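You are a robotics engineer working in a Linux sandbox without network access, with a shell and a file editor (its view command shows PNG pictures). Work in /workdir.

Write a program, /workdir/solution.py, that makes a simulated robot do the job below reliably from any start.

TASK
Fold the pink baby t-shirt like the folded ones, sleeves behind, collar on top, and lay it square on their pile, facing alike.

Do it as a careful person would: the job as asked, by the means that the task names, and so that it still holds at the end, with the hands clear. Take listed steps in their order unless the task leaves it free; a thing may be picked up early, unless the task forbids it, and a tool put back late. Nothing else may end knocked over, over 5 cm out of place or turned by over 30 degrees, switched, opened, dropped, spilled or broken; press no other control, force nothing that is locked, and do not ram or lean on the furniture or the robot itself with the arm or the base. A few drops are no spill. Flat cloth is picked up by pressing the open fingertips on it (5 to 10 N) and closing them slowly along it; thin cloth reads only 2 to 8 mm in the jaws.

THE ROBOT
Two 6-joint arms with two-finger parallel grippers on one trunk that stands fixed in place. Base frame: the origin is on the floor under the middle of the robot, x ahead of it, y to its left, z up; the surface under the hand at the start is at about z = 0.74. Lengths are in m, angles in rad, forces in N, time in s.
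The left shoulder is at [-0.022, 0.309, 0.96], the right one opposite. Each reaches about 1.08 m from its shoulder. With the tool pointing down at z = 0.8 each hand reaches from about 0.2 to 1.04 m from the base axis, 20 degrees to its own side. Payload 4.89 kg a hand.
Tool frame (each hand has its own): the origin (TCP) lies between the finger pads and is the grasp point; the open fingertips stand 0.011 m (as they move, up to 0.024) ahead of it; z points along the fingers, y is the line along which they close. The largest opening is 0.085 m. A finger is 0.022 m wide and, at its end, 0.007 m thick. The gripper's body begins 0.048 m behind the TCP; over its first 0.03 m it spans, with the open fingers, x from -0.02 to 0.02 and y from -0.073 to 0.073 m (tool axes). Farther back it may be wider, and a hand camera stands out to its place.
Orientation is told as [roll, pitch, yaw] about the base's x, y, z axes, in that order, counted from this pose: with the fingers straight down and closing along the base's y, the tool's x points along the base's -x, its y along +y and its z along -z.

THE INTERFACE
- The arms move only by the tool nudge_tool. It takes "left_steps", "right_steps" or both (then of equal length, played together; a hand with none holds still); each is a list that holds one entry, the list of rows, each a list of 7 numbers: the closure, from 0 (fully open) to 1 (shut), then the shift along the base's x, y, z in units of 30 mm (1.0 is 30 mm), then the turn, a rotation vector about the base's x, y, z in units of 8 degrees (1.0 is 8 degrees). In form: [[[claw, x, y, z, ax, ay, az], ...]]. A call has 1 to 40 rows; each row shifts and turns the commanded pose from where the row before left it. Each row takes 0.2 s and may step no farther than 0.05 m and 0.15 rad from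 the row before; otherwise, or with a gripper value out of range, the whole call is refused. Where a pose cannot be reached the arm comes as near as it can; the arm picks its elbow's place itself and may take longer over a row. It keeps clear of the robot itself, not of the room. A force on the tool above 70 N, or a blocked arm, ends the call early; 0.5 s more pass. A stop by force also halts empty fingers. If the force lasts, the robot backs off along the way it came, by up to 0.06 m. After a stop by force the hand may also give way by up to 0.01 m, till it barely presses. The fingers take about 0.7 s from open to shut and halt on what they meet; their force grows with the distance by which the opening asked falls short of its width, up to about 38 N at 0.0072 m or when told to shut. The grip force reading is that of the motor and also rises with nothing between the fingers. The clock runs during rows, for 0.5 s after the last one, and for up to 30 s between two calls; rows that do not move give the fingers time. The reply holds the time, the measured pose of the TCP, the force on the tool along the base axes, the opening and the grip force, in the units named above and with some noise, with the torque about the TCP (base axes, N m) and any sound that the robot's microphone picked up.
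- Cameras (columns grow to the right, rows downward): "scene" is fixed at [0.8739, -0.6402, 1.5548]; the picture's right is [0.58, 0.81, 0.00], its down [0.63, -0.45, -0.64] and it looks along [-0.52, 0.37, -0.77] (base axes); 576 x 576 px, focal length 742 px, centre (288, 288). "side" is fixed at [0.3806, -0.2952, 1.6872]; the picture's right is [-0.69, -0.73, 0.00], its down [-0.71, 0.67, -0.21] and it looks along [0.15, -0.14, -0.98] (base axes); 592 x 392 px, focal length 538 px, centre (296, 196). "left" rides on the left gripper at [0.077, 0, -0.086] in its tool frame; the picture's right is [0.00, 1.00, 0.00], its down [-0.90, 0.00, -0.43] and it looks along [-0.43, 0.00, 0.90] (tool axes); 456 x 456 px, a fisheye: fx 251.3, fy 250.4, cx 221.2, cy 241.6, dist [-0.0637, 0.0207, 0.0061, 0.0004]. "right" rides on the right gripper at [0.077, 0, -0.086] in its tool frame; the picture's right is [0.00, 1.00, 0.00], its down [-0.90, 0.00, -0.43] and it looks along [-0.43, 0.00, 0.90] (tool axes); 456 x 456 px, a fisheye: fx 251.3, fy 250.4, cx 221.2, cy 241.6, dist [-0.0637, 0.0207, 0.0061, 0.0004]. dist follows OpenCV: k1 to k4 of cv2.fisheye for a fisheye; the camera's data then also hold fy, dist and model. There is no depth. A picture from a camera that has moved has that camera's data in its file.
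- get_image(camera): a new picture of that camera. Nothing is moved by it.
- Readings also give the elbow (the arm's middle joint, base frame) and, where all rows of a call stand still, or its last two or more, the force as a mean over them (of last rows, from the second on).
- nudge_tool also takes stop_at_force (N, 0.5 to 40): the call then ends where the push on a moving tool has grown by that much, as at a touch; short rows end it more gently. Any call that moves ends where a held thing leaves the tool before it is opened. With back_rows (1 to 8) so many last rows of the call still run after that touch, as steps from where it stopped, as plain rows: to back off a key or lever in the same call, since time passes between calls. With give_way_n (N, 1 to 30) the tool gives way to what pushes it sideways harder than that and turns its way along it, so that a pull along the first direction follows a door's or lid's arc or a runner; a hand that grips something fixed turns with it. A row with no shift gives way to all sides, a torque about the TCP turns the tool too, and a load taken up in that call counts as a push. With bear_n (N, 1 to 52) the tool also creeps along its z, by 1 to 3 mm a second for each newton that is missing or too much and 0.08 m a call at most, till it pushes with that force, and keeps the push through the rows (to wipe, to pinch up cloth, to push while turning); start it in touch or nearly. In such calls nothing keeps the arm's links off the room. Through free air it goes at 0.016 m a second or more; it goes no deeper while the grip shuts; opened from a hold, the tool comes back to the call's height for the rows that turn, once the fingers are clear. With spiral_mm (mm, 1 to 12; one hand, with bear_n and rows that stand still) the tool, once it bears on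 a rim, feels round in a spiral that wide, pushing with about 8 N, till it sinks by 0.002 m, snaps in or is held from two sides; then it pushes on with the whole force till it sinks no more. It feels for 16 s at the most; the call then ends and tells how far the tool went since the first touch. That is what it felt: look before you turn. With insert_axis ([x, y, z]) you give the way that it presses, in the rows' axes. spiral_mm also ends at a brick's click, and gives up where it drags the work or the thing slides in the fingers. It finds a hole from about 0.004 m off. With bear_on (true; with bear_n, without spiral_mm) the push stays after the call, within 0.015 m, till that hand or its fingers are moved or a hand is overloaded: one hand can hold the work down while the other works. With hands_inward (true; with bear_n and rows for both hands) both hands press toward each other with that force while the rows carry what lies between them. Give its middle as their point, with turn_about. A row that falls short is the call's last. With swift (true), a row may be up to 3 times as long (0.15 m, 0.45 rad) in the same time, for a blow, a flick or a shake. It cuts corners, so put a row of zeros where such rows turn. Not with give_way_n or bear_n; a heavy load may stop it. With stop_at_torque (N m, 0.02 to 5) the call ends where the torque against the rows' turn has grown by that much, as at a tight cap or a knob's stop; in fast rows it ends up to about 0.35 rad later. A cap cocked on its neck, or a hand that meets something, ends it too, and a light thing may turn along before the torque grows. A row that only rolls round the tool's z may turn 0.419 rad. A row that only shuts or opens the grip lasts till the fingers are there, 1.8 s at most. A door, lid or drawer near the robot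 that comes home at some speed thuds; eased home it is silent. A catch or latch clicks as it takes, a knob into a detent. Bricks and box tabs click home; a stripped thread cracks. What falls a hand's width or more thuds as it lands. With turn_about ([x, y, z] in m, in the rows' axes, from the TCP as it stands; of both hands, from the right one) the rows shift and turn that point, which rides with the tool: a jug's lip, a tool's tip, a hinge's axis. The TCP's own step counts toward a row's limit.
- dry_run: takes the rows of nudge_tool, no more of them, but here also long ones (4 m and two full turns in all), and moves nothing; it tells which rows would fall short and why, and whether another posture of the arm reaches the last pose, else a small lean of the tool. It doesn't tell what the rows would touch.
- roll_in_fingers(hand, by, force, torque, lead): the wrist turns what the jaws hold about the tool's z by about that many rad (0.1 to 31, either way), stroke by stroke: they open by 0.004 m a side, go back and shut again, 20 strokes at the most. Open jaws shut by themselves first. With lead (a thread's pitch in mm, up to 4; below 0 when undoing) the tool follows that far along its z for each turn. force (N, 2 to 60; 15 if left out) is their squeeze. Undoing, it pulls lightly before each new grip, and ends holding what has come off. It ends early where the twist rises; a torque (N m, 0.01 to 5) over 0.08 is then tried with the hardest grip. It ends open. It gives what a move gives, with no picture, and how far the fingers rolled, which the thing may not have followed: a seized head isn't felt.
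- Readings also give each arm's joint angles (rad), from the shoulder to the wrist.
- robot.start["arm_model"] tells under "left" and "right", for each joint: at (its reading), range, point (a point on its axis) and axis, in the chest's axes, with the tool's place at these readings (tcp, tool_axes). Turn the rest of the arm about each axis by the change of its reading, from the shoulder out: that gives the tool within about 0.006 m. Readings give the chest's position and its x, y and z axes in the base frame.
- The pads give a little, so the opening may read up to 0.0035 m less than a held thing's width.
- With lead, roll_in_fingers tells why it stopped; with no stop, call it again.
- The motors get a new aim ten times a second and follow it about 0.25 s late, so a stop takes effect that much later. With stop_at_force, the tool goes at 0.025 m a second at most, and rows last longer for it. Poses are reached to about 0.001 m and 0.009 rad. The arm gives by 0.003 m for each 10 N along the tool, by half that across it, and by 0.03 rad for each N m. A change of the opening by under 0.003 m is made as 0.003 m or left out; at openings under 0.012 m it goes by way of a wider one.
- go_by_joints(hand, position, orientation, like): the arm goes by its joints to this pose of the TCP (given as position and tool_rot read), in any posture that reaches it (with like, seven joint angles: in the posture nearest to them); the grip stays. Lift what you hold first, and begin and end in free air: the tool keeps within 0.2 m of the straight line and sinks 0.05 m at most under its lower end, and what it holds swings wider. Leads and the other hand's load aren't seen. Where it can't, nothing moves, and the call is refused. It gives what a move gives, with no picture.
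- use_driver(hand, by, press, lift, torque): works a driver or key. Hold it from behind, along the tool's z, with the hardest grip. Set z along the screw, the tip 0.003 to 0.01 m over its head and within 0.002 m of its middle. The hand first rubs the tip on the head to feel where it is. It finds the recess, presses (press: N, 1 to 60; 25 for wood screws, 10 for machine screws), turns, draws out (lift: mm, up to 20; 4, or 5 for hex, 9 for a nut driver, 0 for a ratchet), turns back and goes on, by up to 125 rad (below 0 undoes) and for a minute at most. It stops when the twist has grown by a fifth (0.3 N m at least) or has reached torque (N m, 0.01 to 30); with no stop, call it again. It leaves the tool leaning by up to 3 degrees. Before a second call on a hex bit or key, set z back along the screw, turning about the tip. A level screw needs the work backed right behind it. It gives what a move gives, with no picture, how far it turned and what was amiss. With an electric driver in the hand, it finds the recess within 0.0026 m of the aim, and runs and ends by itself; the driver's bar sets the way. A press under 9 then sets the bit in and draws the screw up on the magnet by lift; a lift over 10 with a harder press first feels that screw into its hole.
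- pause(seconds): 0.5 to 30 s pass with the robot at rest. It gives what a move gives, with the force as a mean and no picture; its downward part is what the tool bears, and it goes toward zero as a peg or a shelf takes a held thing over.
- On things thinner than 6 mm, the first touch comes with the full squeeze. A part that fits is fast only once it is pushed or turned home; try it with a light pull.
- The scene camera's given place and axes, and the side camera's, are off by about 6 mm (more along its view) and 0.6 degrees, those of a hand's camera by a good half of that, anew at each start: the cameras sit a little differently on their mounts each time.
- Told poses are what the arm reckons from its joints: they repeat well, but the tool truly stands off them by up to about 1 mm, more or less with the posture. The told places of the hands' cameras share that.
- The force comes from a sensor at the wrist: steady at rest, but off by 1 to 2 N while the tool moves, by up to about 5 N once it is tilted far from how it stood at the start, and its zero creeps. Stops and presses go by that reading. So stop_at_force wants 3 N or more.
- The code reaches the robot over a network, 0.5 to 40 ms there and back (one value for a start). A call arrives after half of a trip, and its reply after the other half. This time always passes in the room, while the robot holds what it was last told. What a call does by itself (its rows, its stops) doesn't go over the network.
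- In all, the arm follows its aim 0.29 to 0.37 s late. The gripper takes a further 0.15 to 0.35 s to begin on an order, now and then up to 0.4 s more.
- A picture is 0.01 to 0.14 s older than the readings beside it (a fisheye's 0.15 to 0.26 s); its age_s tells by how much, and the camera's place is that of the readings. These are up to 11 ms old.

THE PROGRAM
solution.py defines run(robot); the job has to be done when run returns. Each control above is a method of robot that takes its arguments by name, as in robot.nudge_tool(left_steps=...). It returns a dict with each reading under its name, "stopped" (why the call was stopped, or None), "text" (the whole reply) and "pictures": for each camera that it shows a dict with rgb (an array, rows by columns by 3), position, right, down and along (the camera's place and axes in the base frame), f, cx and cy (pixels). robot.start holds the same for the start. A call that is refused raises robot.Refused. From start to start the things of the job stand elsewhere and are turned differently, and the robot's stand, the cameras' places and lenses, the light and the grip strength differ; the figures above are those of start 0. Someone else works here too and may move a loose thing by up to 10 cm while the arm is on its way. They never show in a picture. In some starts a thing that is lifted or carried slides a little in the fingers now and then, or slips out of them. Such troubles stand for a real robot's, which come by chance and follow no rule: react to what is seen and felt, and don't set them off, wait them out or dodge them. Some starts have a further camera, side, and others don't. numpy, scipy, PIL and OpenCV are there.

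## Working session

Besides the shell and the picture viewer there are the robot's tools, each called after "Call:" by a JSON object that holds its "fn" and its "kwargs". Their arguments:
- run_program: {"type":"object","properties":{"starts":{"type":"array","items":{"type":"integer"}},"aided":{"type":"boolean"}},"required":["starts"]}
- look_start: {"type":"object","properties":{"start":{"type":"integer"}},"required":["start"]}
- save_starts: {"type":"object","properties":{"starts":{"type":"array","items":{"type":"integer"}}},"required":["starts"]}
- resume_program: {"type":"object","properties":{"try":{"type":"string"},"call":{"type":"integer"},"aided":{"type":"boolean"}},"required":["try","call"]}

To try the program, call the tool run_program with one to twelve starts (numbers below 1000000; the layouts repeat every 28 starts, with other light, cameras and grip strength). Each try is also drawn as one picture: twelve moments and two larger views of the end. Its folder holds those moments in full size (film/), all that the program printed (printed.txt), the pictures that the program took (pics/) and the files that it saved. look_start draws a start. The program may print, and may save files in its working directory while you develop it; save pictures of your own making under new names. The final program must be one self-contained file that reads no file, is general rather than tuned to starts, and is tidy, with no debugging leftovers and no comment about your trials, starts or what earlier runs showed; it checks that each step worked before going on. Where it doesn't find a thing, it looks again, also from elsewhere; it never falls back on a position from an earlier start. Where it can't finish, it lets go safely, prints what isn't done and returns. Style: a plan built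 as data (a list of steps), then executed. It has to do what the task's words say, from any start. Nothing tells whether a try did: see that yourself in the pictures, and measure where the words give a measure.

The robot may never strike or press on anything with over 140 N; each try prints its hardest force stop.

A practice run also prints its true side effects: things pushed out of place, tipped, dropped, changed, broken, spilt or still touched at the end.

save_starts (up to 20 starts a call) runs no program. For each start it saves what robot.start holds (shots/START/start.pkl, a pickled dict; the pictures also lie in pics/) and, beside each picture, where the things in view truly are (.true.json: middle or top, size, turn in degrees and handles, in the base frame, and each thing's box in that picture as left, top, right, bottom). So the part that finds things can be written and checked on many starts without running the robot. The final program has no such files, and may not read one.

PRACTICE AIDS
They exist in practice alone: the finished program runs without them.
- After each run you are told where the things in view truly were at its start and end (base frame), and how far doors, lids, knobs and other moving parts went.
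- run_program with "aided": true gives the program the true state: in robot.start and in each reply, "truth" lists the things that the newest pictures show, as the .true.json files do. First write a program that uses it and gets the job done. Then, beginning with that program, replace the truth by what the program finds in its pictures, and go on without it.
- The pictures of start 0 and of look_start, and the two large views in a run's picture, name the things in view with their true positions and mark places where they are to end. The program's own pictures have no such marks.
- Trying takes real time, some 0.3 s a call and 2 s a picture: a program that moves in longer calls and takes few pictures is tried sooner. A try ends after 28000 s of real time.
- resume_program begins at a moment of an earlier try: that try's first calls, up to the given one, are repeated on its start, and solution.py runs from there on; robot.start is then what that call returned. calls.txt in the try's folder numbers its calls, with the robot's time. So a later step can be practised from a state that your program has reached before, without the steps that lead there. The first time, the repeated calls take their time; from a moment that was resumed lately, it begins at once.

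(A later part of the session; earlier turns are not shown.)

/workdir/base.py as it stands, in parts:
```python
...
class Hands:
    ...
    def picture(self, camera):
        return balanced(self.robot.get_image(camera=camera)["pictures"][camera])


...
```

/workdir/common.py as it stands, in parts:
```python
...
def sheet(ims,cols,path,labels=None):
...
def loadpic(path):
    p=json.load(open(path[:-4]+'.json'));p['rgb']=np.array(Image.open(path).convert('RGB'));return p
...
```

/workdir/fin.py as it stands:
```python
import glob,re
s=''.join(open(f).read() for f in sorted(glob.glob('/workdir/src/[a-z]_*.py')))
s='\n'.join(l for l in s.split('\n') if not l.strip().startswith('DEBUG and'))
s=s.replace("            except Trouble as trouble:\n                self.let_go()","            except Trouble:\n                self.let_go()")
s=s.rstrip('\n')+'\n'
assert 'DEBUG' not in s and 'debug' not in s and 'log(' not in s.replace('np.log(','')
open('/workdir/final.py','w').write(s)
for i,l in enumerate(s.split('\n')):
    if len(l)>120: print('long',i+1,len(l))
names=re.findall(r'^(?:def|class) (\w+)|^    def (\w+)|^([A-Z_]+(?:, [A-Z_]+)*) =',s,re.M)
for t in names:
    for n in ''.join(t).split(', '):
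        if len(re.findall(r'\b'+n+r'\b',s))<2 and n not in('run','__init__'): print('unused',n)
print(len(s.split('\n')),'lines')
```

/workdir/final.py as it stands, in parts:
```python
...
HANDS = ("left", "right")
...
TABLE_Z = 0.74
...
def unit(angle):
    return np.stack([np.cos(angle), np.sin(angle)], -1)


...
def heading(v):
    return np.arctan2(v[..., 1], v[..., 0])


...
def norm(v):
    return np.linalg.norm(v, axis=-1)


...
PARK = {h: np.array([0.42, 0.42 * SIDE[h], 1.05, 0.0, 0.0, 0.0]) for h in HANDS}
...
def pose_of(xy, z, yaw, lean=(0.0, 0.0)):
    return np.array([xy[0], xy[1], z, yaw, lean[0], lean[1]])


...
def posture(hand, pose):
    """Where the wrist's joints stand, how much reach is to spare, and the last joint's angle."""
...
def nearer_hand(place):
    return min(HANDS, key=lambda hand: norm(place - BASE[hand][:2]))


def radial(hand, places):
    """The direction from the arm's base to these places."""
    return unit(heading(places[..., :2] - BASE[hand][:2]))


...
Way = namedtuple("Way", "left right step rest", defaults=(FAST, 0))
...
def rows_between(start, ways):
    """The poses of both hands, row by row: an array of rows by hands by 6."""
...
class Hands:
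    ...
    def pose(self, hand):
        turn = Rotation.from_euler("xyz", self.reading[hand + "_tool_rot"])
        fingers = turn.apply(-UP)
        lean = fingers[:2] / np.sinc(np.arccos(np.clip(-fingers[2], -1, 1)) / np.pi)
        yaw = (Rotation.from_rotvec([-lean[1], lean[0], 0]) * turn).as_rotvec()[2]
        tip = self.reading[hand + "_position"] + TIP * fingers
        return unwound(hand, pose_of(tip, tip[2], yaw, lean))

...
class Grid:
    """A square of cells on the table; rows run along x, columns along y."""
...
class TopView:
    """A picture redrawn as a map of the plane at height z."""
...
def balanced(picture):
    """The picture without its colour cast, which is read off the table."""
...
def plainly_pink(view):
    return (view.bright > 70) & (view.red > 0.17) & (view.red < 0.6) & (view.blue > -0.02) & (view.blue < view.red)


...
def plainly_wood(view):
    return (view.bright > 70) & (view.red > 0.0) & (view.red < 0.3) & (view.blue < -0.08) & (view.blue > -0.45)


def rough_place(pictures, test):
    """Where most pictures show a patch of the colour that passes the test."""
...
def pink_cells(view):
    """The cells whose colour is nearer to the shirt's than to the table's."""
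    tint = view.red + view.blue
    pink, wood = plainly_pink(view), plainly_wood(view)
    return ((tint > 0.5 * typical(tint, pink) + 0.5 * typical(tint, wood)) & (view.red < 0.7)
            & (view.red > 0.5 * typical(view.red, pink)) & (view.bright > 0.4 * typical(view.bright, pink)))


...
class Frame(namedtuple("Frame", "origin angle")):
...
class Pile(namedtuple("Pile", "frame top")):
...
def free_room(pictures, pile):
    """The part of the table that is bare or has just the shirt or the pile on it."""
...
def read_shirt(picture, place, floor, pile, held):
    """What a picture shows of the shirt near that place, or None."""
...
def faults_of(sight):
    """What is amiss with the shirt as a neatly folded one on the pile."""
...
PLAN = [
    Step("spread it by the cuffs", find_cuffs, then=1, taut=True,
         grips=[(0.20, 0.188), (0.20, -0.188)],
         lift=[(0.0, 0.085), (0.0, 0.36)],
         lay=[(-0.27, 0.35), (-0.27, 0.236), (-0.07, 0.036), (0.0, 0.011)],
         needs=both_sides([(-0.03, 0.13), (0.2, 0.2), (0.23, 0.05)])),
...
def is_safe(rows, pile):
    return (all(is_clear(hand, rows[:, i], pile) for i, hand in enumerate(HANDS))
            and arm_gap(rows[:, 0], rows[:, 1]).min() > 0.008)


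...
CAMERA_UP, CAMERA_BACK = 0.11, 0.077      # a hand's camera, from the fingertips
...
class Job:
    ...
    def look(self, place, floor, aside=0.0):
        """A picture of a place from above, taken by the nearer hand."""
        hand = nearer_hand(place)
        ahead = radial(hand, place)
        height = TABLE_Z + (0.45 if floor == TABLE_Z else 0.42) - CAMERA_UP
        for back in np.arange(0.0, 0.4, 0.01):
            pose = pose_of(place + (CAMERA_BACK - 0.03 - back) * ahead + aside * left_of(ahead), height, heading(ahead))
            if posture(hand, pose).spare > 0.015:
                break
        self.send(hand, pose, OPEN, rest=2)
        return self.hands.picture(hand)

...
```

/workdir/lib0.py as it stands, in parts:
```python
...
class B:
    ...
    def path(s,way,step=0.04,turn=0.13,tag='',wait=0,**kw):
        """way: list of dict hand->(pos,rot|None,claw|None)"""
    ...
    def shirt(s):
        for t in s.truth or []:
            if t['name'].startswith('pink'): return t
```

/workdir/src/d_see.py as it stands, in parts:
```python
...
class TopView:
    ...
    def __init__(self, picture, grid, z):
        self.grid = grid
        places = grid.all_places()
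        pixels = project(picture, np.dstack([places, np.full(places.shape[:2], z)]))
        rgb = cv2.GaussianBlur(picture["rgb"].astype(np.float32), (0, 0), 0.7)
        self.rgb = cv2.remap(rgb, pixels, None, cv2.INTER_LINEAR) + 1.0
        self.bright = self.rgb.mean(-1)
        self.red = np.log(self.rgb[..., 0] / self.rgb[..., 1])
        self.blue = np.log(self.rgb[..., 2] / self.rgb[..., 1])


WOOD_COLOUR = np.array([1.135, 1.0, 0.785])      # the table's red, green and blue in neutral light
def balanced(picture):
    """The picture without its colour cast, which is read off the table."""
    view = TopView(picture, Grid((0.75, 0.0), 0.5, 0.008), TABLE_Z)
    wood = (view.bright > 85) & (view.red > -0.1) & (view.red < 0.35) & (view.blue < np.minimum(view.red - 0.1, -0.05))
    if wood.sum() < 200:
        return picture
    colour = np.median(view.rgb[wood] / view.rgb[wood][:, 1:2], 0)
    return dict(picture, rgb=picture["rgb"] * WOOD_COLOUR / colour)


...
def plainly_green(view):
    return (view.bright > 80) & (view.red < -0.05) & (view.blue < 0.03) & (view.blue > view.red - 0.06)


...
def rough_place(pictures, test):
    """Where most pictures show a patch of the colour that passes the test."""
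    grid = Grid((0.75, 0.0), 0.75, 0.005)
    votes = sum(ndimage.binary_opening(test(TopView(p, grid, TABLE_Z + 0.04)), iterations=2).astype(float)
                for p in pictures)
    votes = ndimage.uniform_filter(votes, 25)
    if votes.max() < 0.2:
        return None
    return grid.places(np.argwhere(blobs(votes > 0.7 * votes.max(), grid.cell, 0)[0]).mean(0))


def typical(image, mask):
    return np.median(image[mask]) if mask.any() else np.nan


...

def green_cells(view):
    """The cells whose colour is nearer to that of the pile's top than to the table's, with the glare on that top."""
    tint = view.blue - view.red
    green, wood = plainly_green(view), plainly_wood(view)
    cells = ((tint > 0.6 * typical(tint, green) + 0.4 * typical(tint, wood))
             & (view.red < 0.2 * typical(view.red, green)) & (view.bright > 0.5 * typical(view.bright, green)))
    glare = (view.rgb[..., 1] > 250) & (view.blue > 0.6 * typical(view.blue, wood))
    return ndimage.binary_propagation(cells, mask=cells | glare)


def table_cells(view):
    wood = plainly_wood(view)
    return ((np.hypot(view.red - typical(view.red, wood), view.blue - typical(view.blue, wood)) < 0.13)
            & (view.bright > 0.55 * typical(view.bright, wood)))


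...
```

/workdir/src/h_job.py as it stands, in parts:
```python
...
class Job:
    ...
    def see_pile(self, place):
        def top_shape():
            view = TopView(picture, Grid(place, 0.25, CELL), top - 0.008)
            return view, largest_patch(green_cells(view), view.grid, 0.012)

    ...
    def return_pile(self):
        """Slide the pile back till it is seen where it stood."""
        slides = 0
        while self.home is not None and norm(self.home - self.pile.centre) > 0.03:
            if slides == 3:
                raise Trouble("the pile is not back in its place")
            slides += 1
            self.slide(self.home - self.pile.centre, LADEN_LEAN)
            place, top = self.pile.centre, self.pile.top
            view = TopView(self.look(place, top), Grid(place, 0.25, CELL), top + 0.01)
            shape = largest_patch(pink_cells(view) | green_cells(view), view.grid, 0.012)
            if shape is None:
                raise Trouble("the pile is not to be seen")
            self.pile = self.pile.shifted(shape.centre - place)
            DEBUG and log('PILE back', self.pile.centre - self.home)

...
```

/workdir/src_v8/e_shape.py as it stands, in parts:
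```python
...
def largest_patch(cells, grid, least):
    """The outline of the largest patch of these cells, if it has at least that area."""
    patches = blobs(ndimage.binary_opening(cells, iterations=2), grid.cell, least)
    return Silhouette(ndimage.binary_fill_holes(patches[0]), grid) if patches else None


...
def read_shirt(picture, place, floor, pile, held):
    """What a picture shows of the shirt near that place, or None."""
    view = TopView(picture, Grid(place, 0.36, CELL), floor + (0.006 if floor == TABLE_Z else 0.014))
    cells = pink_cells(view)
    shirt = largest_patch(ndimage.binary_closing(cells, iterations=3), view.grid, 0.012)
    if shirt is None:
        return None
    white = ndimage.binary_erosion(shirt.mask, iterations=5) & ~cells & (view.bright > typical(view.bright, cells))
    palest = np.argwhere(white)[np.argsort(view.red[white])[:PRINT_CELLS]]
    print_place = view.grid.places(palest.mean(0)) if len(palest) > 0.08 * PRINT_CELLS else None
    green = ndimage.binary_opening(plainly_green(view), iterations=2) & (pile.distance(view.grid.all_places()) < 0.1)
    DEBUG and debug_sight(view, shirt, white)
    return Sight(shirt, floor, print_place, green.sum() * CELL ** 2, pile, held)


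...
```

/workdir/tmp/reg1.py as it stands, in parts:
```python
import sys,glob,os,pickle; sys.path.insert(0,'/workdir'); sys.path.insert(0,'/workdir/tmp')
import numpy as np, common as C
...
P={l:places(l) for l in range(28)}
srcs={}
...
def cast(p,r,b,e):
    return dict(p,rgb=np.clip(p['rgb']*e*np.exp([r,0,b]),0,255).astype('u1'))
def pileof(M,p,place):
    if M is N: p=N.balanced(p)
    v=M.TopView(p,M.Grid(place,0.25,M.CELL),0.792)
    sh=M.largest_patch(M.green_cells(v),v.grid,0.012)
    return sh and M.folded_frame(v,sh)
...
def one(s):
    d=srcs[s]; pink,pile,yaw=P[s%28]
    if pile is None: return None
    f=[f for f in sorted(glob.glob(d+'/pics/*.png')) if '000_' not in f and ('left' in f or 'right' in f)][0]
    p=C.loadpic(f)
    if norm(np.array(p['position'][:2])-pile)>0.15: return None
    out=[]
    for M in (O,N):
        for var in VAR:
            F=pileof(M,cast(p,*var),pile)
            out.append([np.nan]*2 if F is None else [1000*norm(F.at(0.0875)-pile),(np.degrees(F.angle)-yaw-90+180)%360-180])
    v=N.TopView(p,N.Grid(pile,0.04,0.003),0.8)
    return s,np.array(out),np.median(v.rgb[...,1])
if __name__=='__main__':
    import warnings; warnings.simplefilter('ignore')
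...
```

```bash
cd /workdir; cat > tmp/reg2.py <<'E'
import sys,glob,os,pickle; sys.path.insert(0,'/workdir'); sys.path.insert(0,'/workdir/tmp')
import numpy as np, common as C
import final as N, final47 as O
from final import norm
from multiprocessing import Pool
from reg1 import P,cast
VAR=[(O,0,0,1),(N,0,0,1),(N,0.07,-0.09,1),(N,-0.06,0.07,1),(N,0,0,1.15)]
def state(M,p,place,floor,pile):
    if M is N: p=N.balanced(p)
    s=M.read_shirt(p,place,floor,pile,np.zeros((2,2)))
    if s is None: return None
    if floor>0.75:
        return (9 if not M.faults_of(s) else 8), s.shirt.area, s.print_place, s.green, s.shirt.centre
    k=next((i for i in (3,2,1,0) if M.PLAN[i].find(M.PLAN[i],s)),-1)
    return k,s.shirt.area,s.print_place,s.green,s.shirt.centre
def one(d):
    s=int(d.split('start')[-1]); pink,pc,yaw=P[s%28]
    if pc is None: return []
    a=np.radians(yaw+90); pile=N.Pile(N.Frame(pc-0.0875*N.unit(a),a),0.8)
    out=[]
    for f in sorted(glob.glob(d+'/pics/*.png')):
        if '000_' in f or not('left' in f or 'right' in f): continue
        p=C.loadpic(f); z=p['position'][2]
        if z<1.14: continue
        al=np.array(p['along'][:2]); place=np.array(p['position'][:2])+0.03*al/norm(al)
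        floor=0.74 if z>1.175 else 0.8
        if floor==0.8:
            v=N.TopView(p,N.Grid(place,0.04,0.004),0.8)
            if np.median(v.red)<0.15 or norm(place-pc)>0.04 or s%28 in (7,20,22,23): continue
        out.append((f,[state(M,cast(p,*var),place,floor,pile) for M,*var in VAR]))
    return out
if __name__=='__main__':
    ds=[d for r in ('044','045','046','047') for d in sorted(glob.glob(f'/workdir/runs/{r}_start*'))]
    R=[x for r in Pool(2).map(one,ds) for x in r]
    pickle.dump(R,open('/workdir/tmp/reg2.pkl','wb'))
    print(len(R),np.unique([r[1][0][0] for r in R if r[1][0]],return_counts=True))
    for k in range(1,len(VAR)):
        diff=[(f.split('runs/')[1],r[0] and r[0][0],r[k] and r[k][0]) for f,r in R if (r[0] and r[0][0])!=(r[k] and r[k][0])]
        ok=[r for f,r in R if r[0] and r[k]]
        da=[r[k][1]/r[0][1]-1 for r in ok]; dp=[1000*norm(r[k][2]-r[0][2]) for r in ok if r[0][0]>=2 and r[k][2] is not None and r[0][2] is not None]
        print(VAR[k][1:],'area',np.percentile(da,[0,50,100]).round(3),'print',np.percentile(dp,[50,95,100]).round(1),'green',np.percentile([r[k][3] for r in ok if r[0][0]>=8],[50,100]).round(4),diff)
E
time python -W ignore tmp/reg2.py
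```

```text
236 (array([-1,  0,  1,  2,  3,  8,  9]), array([30, 49, 43, 42, 42,  1, 29]))
(0, 0, 1) area [-0.009  0.     0.008] print [0.  0.4 0.9] green [0. 0.] []
(0.07, -0.09, 1) area [-0.011 -0.     0.008] print [0.1 1.1 1.7] green [0. 0.] [('045_start143/pics/218_right.png', -1, 0)]
(-0.06, 0.07, 1) area [-0.009 -0.     0.008] print [0.1 0.4 0.8] green [0.     0.0001] []
(0, 0, 1.15) area [-0.285  0.     0.013] print [ 0.6  2.1 33.5] green [0. 0.] [('046_start187/pics/082_right.png', 9, 8), ('047_start205/pics/082_left.png', 9, 8)]
real	1m33.844s
user	2m33.700s
sys	0m13.594s
```

```bash
cd /workdir; cat > tmp/reg3.py <<'E'
import sys; sys.path.insert(0,'/workdir'); sys.path.insert(0,'/workdir/tmp')
import numpy as np, common as C, final as N
from reg1 import cast
from final import norm
ims=[]
for f in ['046_start187/pics/082_right.png','047_start205/pics/082_left.png']:
  for e in (1,1.15):
    p=N.balanced(cast(C.loadpic('/workdir/runs/'+f),0,0,e))
    al=np.array(p['along'][:2]); place=np.array(p['position'][:2])+0.03*al/norm(al)
    v=N.TopView(p,N.Grid(place,0.2,N.CELL),0.814)
    pk,w=N.plainly_pink(v),N.plainly_wood(v)
    print(np.median(v.rgb[pk],0),np.median(v.rgb[w],0))
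    ims+=[np.clip(v.rgb,0,255).astype('u1')]+[(255*m).astype('u1') for m in (pk,w,N.pink_cells(v))]
C.sheet(ims,4,'/workdir/tmp/a.png')
E
python -W ignore tmp/reg3.py
```

```text
[249.82344 195.5114  212.94247] [228.59747 200.92407 160.13449]
[264.93933 207.11002 224.82016] [264.93933 230.27081 183.54242]
[240.47116 179.76318 197.19092] [221.38176 195.0151  156.35315]
[245.55893 194.62161 212.1179 ] [245.55893 222.83723 178.2926 ]
```

View /workdir/tmp/a.png

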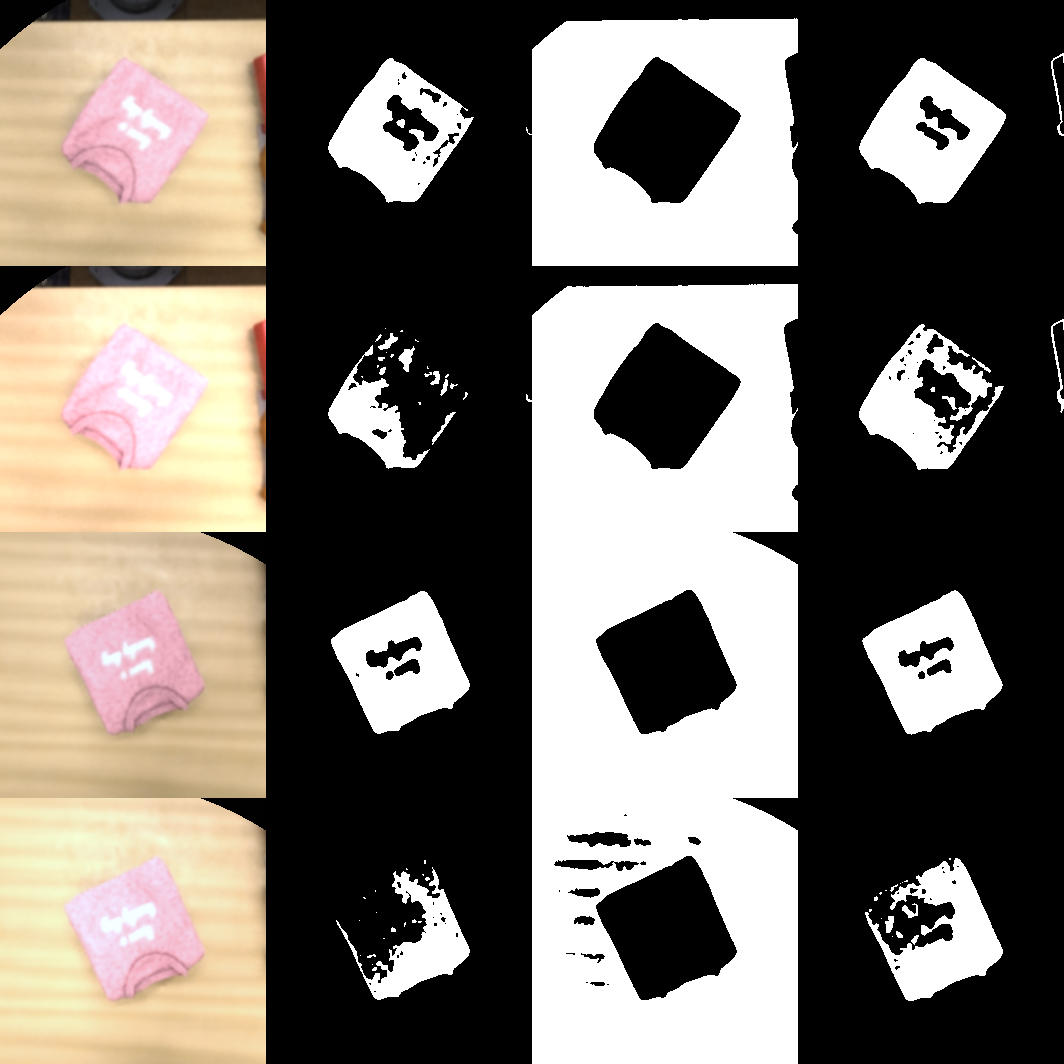

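```bash
cd /workdir; python - <<'E'
p='src/d_see.py'; s=open(p).read()
s=s.replace('''        self.rgb = cv2.remap(rgb, pixels, None, cv2.INTER_LINEAR) + 1.0
''','''        rgb = cv2.remap(rgb, pixels, None, cv2.INTER_LINEAR)
        self.glare = rgb.max(-1) > 249
        self.rgb = (rgb + 1.0) * picture.get("gain", 1.0)
''')
s=s.replace('''    """The picture without its colour cast, which is read off the table."""''','''    """The picture with the gain that takes out its colour cast, which is read off the table."""''')
s=s.replace('''dict(picture, rgb=picture["rgb"] * WOOD_COLOUR / colour)''','''dict(picture, gain=WOOD_COLOUR / colour)''')
old=s[s.index("def green_cells"):s.index("def table_cells")]
new='''def green_cells(view):
    """The cells whose colour is nearer to that of the pile's top than to the table's."""
    tint = view.blue - view.red
    green, wood = plainly_green(view), plainly_wood(view)
    return ((tint > 0.6 * typical(tint, green) + 0.4 * typical(tint, wood))
            & (view.red < 0.2 * typical(view.red, green)) & (view.bright > 0.5 * typical(view.bright, green)))


def with_glare(view, cells):
    """These cells and the overexposed cloth that joins them."""
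    cloth = view.glare & (view.blue > 0.3 * typical(view.blue, plainly_wood(view)))
    return ndimage.binary_propagation(cells, mask=cells | cloth)


'''
open(p,'w').write(s.replace(old,new))
p='src/e_shape.py'; s=open(p).read()
s=s.replace("largest_patch(ndimage.binary_closing(cells, iterations=3), view.grid, 0.012)","largest_patch(ndimage.binary_closing(with_glare(view, cells), iterations=3), view.grid, 0.012)")
open(p,'w').write(s)
p='src/h_job.py'; s=open(p).read()
s=s.replace("largest_patch(green_cells(view), view.grid, 0.012)","largest_patch(with_glare(view, green_cells(view)), view.grid, 0.012)")
s=s.replace("largest_patch(pink_cells(view) | green_cells(view), view.grid, 0.012)","largest_patch(with_glare(view, pink_cells(view) | green_cells(view)), view.grid, 0.012)")
open(p,'w').write(s)
E
./mk.sh; python fin.py; sed -i 's/sh=M.largest_patch(M.green_cells(v),v.grid,0.012)/sh=M.largest_patch(N.with_glare(v,M.green_cells(v)) if M is N else M.green_cells(v),v.grid,0.012)/' tmp/reg1.py; python -W ignore tmp/reg1.py | grep -v old; sed -i 's/(N,0,0,1.15)\]/(N,0,0,1.15),(N,0.05,-0.07,1.15),(N,0,0,1.25),(N,0,0,0.7)]/' tmp/reg2.py; python -W ignore tmp/reg2.py
```

```text
1296 lines
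72
green G [153.21713257 201.36264801 238.71121674 246.94181503 253.93757629]
new (0, 0, 1) lost 0 err mm [ 3.7  8.4 10.7] deg [-0.2  0.5  1.3] []
new (0.08, -0.1, 1) lost 0 err mm [ 3.8  8.4 10.6] deg [-0.2  0.5  1.3] []
new (-0.08, 0.1, 1) lost 1 err mm [ 3.8  8.4 10.6] deg [-0.2  0.6  1.3] [41]
new (0, 0, 1.15) lost 0 err mm [ 3.7  8.4 10.7] deg [-0.2  0.5  1.3] []
new (0.06, -0.08, 1.15) lost 0 err mm [ 3.8  8.4 10.6] deg [-0.1  0.5  1.4] []
new (-0.06, 0.08, 1.15) lost 1 err mm [ 3.7  8.4 10.7] deg [-0.2  0.5  1.3] [123]
new (0, 0, 1.3) lost 1 err mm [ 3.7  8.4 10.6] deg [-0.2  0.5  1.5] [41]
236 (array([-1,  0,  1,  2,  3,  8,  9]), array([30, 49, 43, 42, 42,  1, 29]))
(0, 0, 1) area [-0.009  0.     0.014] print [0.  0.4 0.9] green [0. 0.] []
(0.07, -0.09, 1) area [-0.009 -0.     0.019] print [0.1 1.1 1.7] green [0. 0.] [('045_start143/pics/218_right.png', -1, 0)]
(-0.06, 0.07, 1) area [-0.009 -0.     0.014] print [0.1 0.4 0.8] green [0.     0.0001] []
(0, 0, 1.15) area [-0.004  0.     0.039] print [ 0.5  1.9 54.5] green [0. 0.] [('044_start130/pics/056_right.png', 2, 1)]
(0.05, -0.07, 1.15) area [-0.004  0.001  0.036] print [ 0.8  2.5 78.6] green [0. 0.] [('044_start130/pics/056_right.png', 2, 1), ('045_start164/pics/096_right.png', -1, 0)]
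(0, 0, 1.25) area [-0.004  0.002  0.363] print [ 0.9  2.9 72.5] green [0. 0.] [('044_start123/pics/013_right.png', 0, -1), ('044_start130/pics/056_right.png', 2, -1), ('045_start164/pics/096_right.png', -1, 0), ('046_start187/pics/061_right.png', 3, -1)]
(0, 0, 0.7) area [-0.009  0.     0.008] print [0.1 0.4 0.9] green [0. 0.] []
```

```bash
cd /workdir; python - <<'E'
p='src/d_see.py'; s=open(p).read()
old=s[s.index("def with_glare"):s.index("def table_cells")]
new='''def with_glare(view, cells):
    """These cells and the overexposed ones that join them and are about as blue."""
    wood = typical(view.blue, plainly_wood(view))
    cloth = view.glare & (view.blue > 0.8 * typical(view.blue, cells) + 0.2 * wood)
    return ndimage.binary_propagation(cells, mask=cells | cloth)


'''
open(p,'w').write(s.replace(old,new))
E
./mk.sh; python fin.py; python -W ignore tmp/reg1.py | grep -v old;  python -W ignore tmp/reg2.py
```

```text
1297 lines
72
green G [153.21713257 201.36264801 238.71121674 246.94181503 253.93757629]
new (0, 0, 1) lost 0 err mm [ 3.7  8.4 10.7] deg [-0.2  0.5  1.3] []
new (0.08, -0.1, 1) lost 0 err mm [ 3.8  8.4 10.6] deg [-0.2  0.5  1.3] []
new (-0.08, 0.1, 1) lost 1 err mm [ 3.8  8.4 10.6] deg [-0.2  0.6  1.3] [41]
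new (0, 0, 1.15) lost 0 err mm [ 3.7  8.4 10.7] deg [-0.2  0.5  1.3] []
new (0.06, -0.08, 1.15) lost 0 err mm [ 3.8  8.4 10.6] deg [-0.1  0.5  1.4] []
new (-0.06, 0.08, 1.15) lost 0 err mm [ 3.6  8.4 10.7] deg [-0.2  0.5  1.5] []
new (0, 0, 1.3) lost 0 err mm [ 3.8  8.4 10.6] deg [-0.2  0.5  1.6] []
236 (array([-1,  0,  1,  2,  3,  8,  9]), array([30, 49, 43, 42, 42,  1, 29]))
(0, 0, 1) area [-0.009  0.     0.014] print [0.  0.4 0.9] green [0. 0.] []
(0.07, -0.09, 1) area [-0.009 -0.     0.019] print [0.1 1.1 1.7] green [0. 0.] [('045_start143/pics/218_right.png', -1, 0)]
(-0.06, 0.07, 1) area [-0.009 -0.     0.008] print [0.1 0.4 0.8] green [0.     0.0001] []
(0, 0, 1.15) area [-0.007  0.     0.019] print [0.5 1.9 3. ] green [0. 0.] []
(0.05, -0.07, 1.15) area [-0.004  0.     0.026] print [0.8 2.5 3. ] green [0. 0.] [('045_start164/pics/096_right.png', -1, 0)]
(0, 0, 1.25) area [-0.399  0.001  0.028] print [ 0.9  2.9 55.2] green [0. 0.] [('044_start130/pics/056_right.png', 2, -1), ('045_start164/pics/096_right.png', -1, 0), ('046_start187/pics/061_right.png', 3, -1)]
(0, 0, 0.7) area [-0.009  0.     0.008] print [0.1 0.4 0.9] green [0. 0.] []
```

```bash
cd /workdir; cat > tmp/reg4.py <<'E'
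import sys,glob,os,pickle; sys.path.insert(0,'/workdir'); sys.path.insert(0,'/workdir/tmp')
import numpy as np, common as C
import final as N, final47 as O
from final import norm
from multiprocessing import Pool
from reg1 import P,cast,srcs
for d in glob.glob('/workdir/shots/*'): srcs.setdefault(int(d.split('/')[-1]),d)
def one(s):
    d=srcs[s]; pink,pc,yaw=P[s%28]
    if pc is None: pc,yaw={7:(np.array([0.914,0.274]),-135),22:(np.array([0.872,0.312]),-128)}.get(s%28,(None,None))
    pics=[C.loadpic(f) for f in sorted(glob.glob(d+'/pics/000_*.png'))]
    out=[]
    for M in (O,N):
        ps=[N.balanced(p) for p in pics] if M is N else pics
        for t,c in ((M.plainly_pink,pink),(M.plainly_green,pc)):
            r=M.rough_place(ps,t); out.append(np.nan if r is None else 1000*norm(r-c) if c is not None else -1)
    hand=[f for f in sorted(glob.glob(d+'/pics/*.png')) if '000_' not in f and ('left' in f or 'right' in f)]
    room=[np.nan]*2; hov=[]
    if len(hand)>4 and pc is not None and s!=219:
        a=np.radians(yaw+90); pile=N.Pile(N.Frame(pc-0.0875*N.unit(a),a),0.8)
        ps=[C.loadpic(f) for f in hand[:3]]
        ro,rn=O.free_room(ps,pile),N.free_room([N.balanced(p) for p in ps],pile)
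        room=[(ro.mask&~rn.mask).sum()*25e-6,(rn.mask&~ro.mask).sum()*25e-6]
        for f in hand[3:12]:
            p=C.loadpic(f)
            if p['position'][2]>1.0: continue
            al=np.array(p['along']); 
            c=np.array(p['position'])+al*(p['position'][2]-0.746)/-al[2]
            vo=O.TopView(p,O.Grid(c,0.1,0.002),0.746); b=N.balanced(p); vn=N.TopView(b,N.Grid(c,0.1,0.002),0.746)
            m=vo.bright>60
            hov.append(((O.pink_cells(vo)!=N.pink_cells(vn))[m].mean(),'gain' in b,f))
    return s,out,room,hov
if __name__=='__main__':
    R=Pool(2).map(one,sorted(srcs)); np.set_printoptions(suppress=True)
    A=np.array([r[1] for r in R]); print(len(A))
    for k,n in enumerate(['old pink','old green','new pink','new green']): print(n,'none',[r[0] for r in R if np.isnan(r[1][k])],'far',[(r[0],round(r[1][k])) for r in R if r[1][k]>70],np.nanpercentile(A[:,k],[50,95]).round())
    B=np.array([r[2] for r in R]); print('room lost/gained',np.nanpercentile(B,[50,95,100],axis=0).round(4))
    H=[h for r in R for h in r[3]]; print('hover',len(H),np.mean([h[1] for h in H]),np.percentile([h[0] for h in H],[50,95,99,100]).round(3),sorted(H)[-3:])
E
time python -W ignore tmp/reg4.py
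```

```text
119
old pink none [] far [] [16. 25.]
old green none [] far [(130, 774)] [10. 20.]
new pink none [] far [] [15. 25.]
new green none [] far [(130, 994)] [10. 19.]
room lost/gained [[0.     0.    ]
 [0.0016 0.0011]
 [0.0057 0.0034]]
hover 454 0.9779735682819384 [0.    0.001 0.006 0.019] [(np.float64(0.013549557238877628), True, '/workdir/runs/039_start77/pics/050_right.png'), (np.float64(0.013798348544111256), True, '/workdir/runs/044_start130/pics/026_left.png'), (np.float64(0.019408208717785556), True, '/workdir/runs/039_start77/pics/016_left.png')]
real	0m32.017s
user	0m47.053s
sys	0m8.879s
```

```bash
cd /workdir; cat > tmp/reg5.py <<'E'
import sys,glob; sys.path.insert(0,'/workdir'); sys.path.insert(0,'/workdir/tmp')
import numpy as np, common as C, final as N
ims=[]
ps=[N.balanced(C.loadpic(f)) for f in sorted(glob.glob('/workdir/runs/044_start130/pics/000_*.png'))]
print(N.rough_place(ps,N.plainly_green),[p.get('gain') for p in ps])
for p in ps:
    v=N.TopView(p,N.Grid((0.75,0),0.75,0.005),0.78); ims.append(np.clip(v.rgb,0,255).astype('u1')[::-1,::-1])
for p in ps:
    v=N.TopView(p,N.Grid((0.75,0),0.75,0.005),0.78); ims.append((255*N.plainly_green(v)).astype('u1')[::-1,::-1])
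C.sheet(ims,len(ps),'/workdir/tmp/a.png')
E
python -W ignore tmp/reg5.py; head -8 runs/044_start130/log.txt | cut -c1-200
```

```text
[ 0.11048913 -0.72972826] [array([1.03115918, 1.        , 0.99852698]), array([1.09908717, 1.        , 0.92999051]), array([1.07082041, 1.        , 0.95131076]), array([1.010542  , 1.        , 0.95801603])]
   call 16 rows t=3.9 wall=4 | l [0.355, 0.609, 1.05, 0.569, 0.001, -0.002] F=[0.1, 0.8, 0.1] o=0.0853 | r [0.42, -0.42, 1.051, 0.0, 0.0, 0.0] F=[0.5, -0.2, -0.1] o=0.0853 
   call 5 rows t=5.7 wall=10 | l [0.479, 0.643, 1.05, 0.489, -0.004, 0.0] F=[0.4, -0.1, 0.3] o=0.0853 | r [0.42, -0.42, 1.051, 0.0, 0.0, 0.0] F=[0.4, -0.1, -0.1] o=0.0853 
   call 9 rows t=8.2 wall=15 | l [0.42, 0.42, 1.05, 0.0, 0.002, 0.004] F=[0.0, 0.3, 0.2] o=0.0853 | r [0.695, -0.237, 1.08, 0.278, -0.003, 0.002] F=[0.3, 0.2, -0.1] o=0.0853 
   call 7 rows t=10.4 wall=21 | l [0.421, 0.421, 1.05, -0.0, 0.005, -0.006] F=[0.5, 0.0, -0.1] o=0.0853 | r [0.783, -0.037, 1.05, 0.489, 0.003, -0.006] F=[0.7, 0.6, 0.1] o=0.0853 
   call 5 rows t=12.1 wall=24 | l [0.42, 0.42, 1.05, -0.002, 0.002, 0.004] F=[0.3, 0.3, 0.2] o=0.0853 | r [0.824, -0.14, 1.05, 0.497, 0.001, 0.003] F=[0.7, -0.2, 0.0] o=0.0853 
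   call 6 rows t=14.1 wall=28 | l [0.42, 0.42, 1.049, 0.0, -0.007, -0.002] F=[-0.3, 0.4, 0.0] o=0.0853 | r [0.796, -0.019, 0.815, 0.503, 0.0, 0.0] F=[0.0, 0.5, 0.2] o=0.0 
   call 40 rows t=22.8 wall=51 | l [0.42, 0.42, 1.049, 0.0, -0.007, -0.002] F=[0.0, -0.2, 0.1] o=0.0853 | r [0.795, -0.02, 0.794, 0.503, 0.0, 0.0] F=[0.2, -0.4, 5.7] o=0.0 
   call 1 rows t=25.1 wall=59 | l [0.419, 0.42, 1.049, -0.002, -0.005, -0.002] F=[0.3, 0.4, 0.2] o=0.0301 | r [0.795, -0.019, 0.795, 0.503, 0.0, 0.0] F=[0.2, 0.1, 2.9] o=0.0301 
```

View /workdir/tmp/a.png

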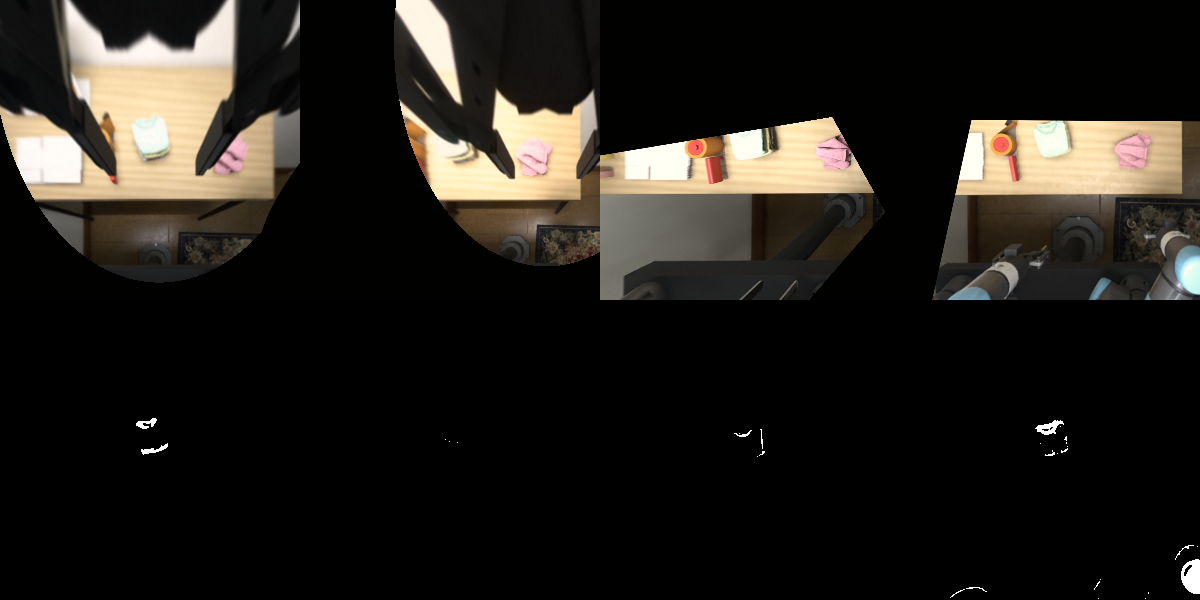

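```bash
cd /workdir; python - <<'E'
p='src/d_see.py'; s=open(p).read()
old='''    """Where most pictures show a patch of the colour that passes the test."""
    grid = Grid((0.75, 0.0), 0.75, 0.005)'''
assert old in s
s=s.replace(old,'''    """Where ahead of the robot most pictures show a patch of the colour that passes the test."""
    grid = Grid((0.95, 0.0), 0.6, 0.005)''')
open(p,'w').write(s)
p='src/h_job.py'; s=open(p).read()
s=s.replace("for back in np.arange(0.0, 0.4, 0.01):","for back in np.arange(0.0, 0.9, 0.01):")
open(p,'w').write(s)
E
./mk.sh; python fin.py; python -W ignore tmp/reg4.py | head -5; cat > tmp/lk.py <<'E'
import sys; sys.path.insert(0,'/workdir')
from final import *
bad=0;n=0
for x in np.arange(0.35,1.56,0.1):
  for y in np.arange(-0.6,0.61,0.1):
    place=np.array([x,y]);hand=nearer_hand(place);ahead=radial(hand,place)
    for back in np.arange(0.0,0.9,0.01):
        pose=pose_of(place+(CAMERA_BACK-0.03-back)*ahead,TABLE_Z+0.45-CAMERA_UP,heading(ahead))
        if posture(hand,pose).spare>0.015: break
    start=np.array([PARK[h] for h in HANDS]); n+=1
    if not is_safe(rows_between(start,[Way(*(pose if h==hand else PARK[h] for h in HANDS))]),None): bad+=1;print(place.round(2),end=' ')
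print(bad,n)
E
python tmp/lk.py; cp final.py solution.py; cp -r src src_v9
```

```text
1297 lines
119
old pink none [] far [] [16. 25.]
old green none [] far [(130, 774)] [10. 20.]
new pink none [] far [] [15. 25.]
new green none [] far [] [10. 19.]
0 169
```

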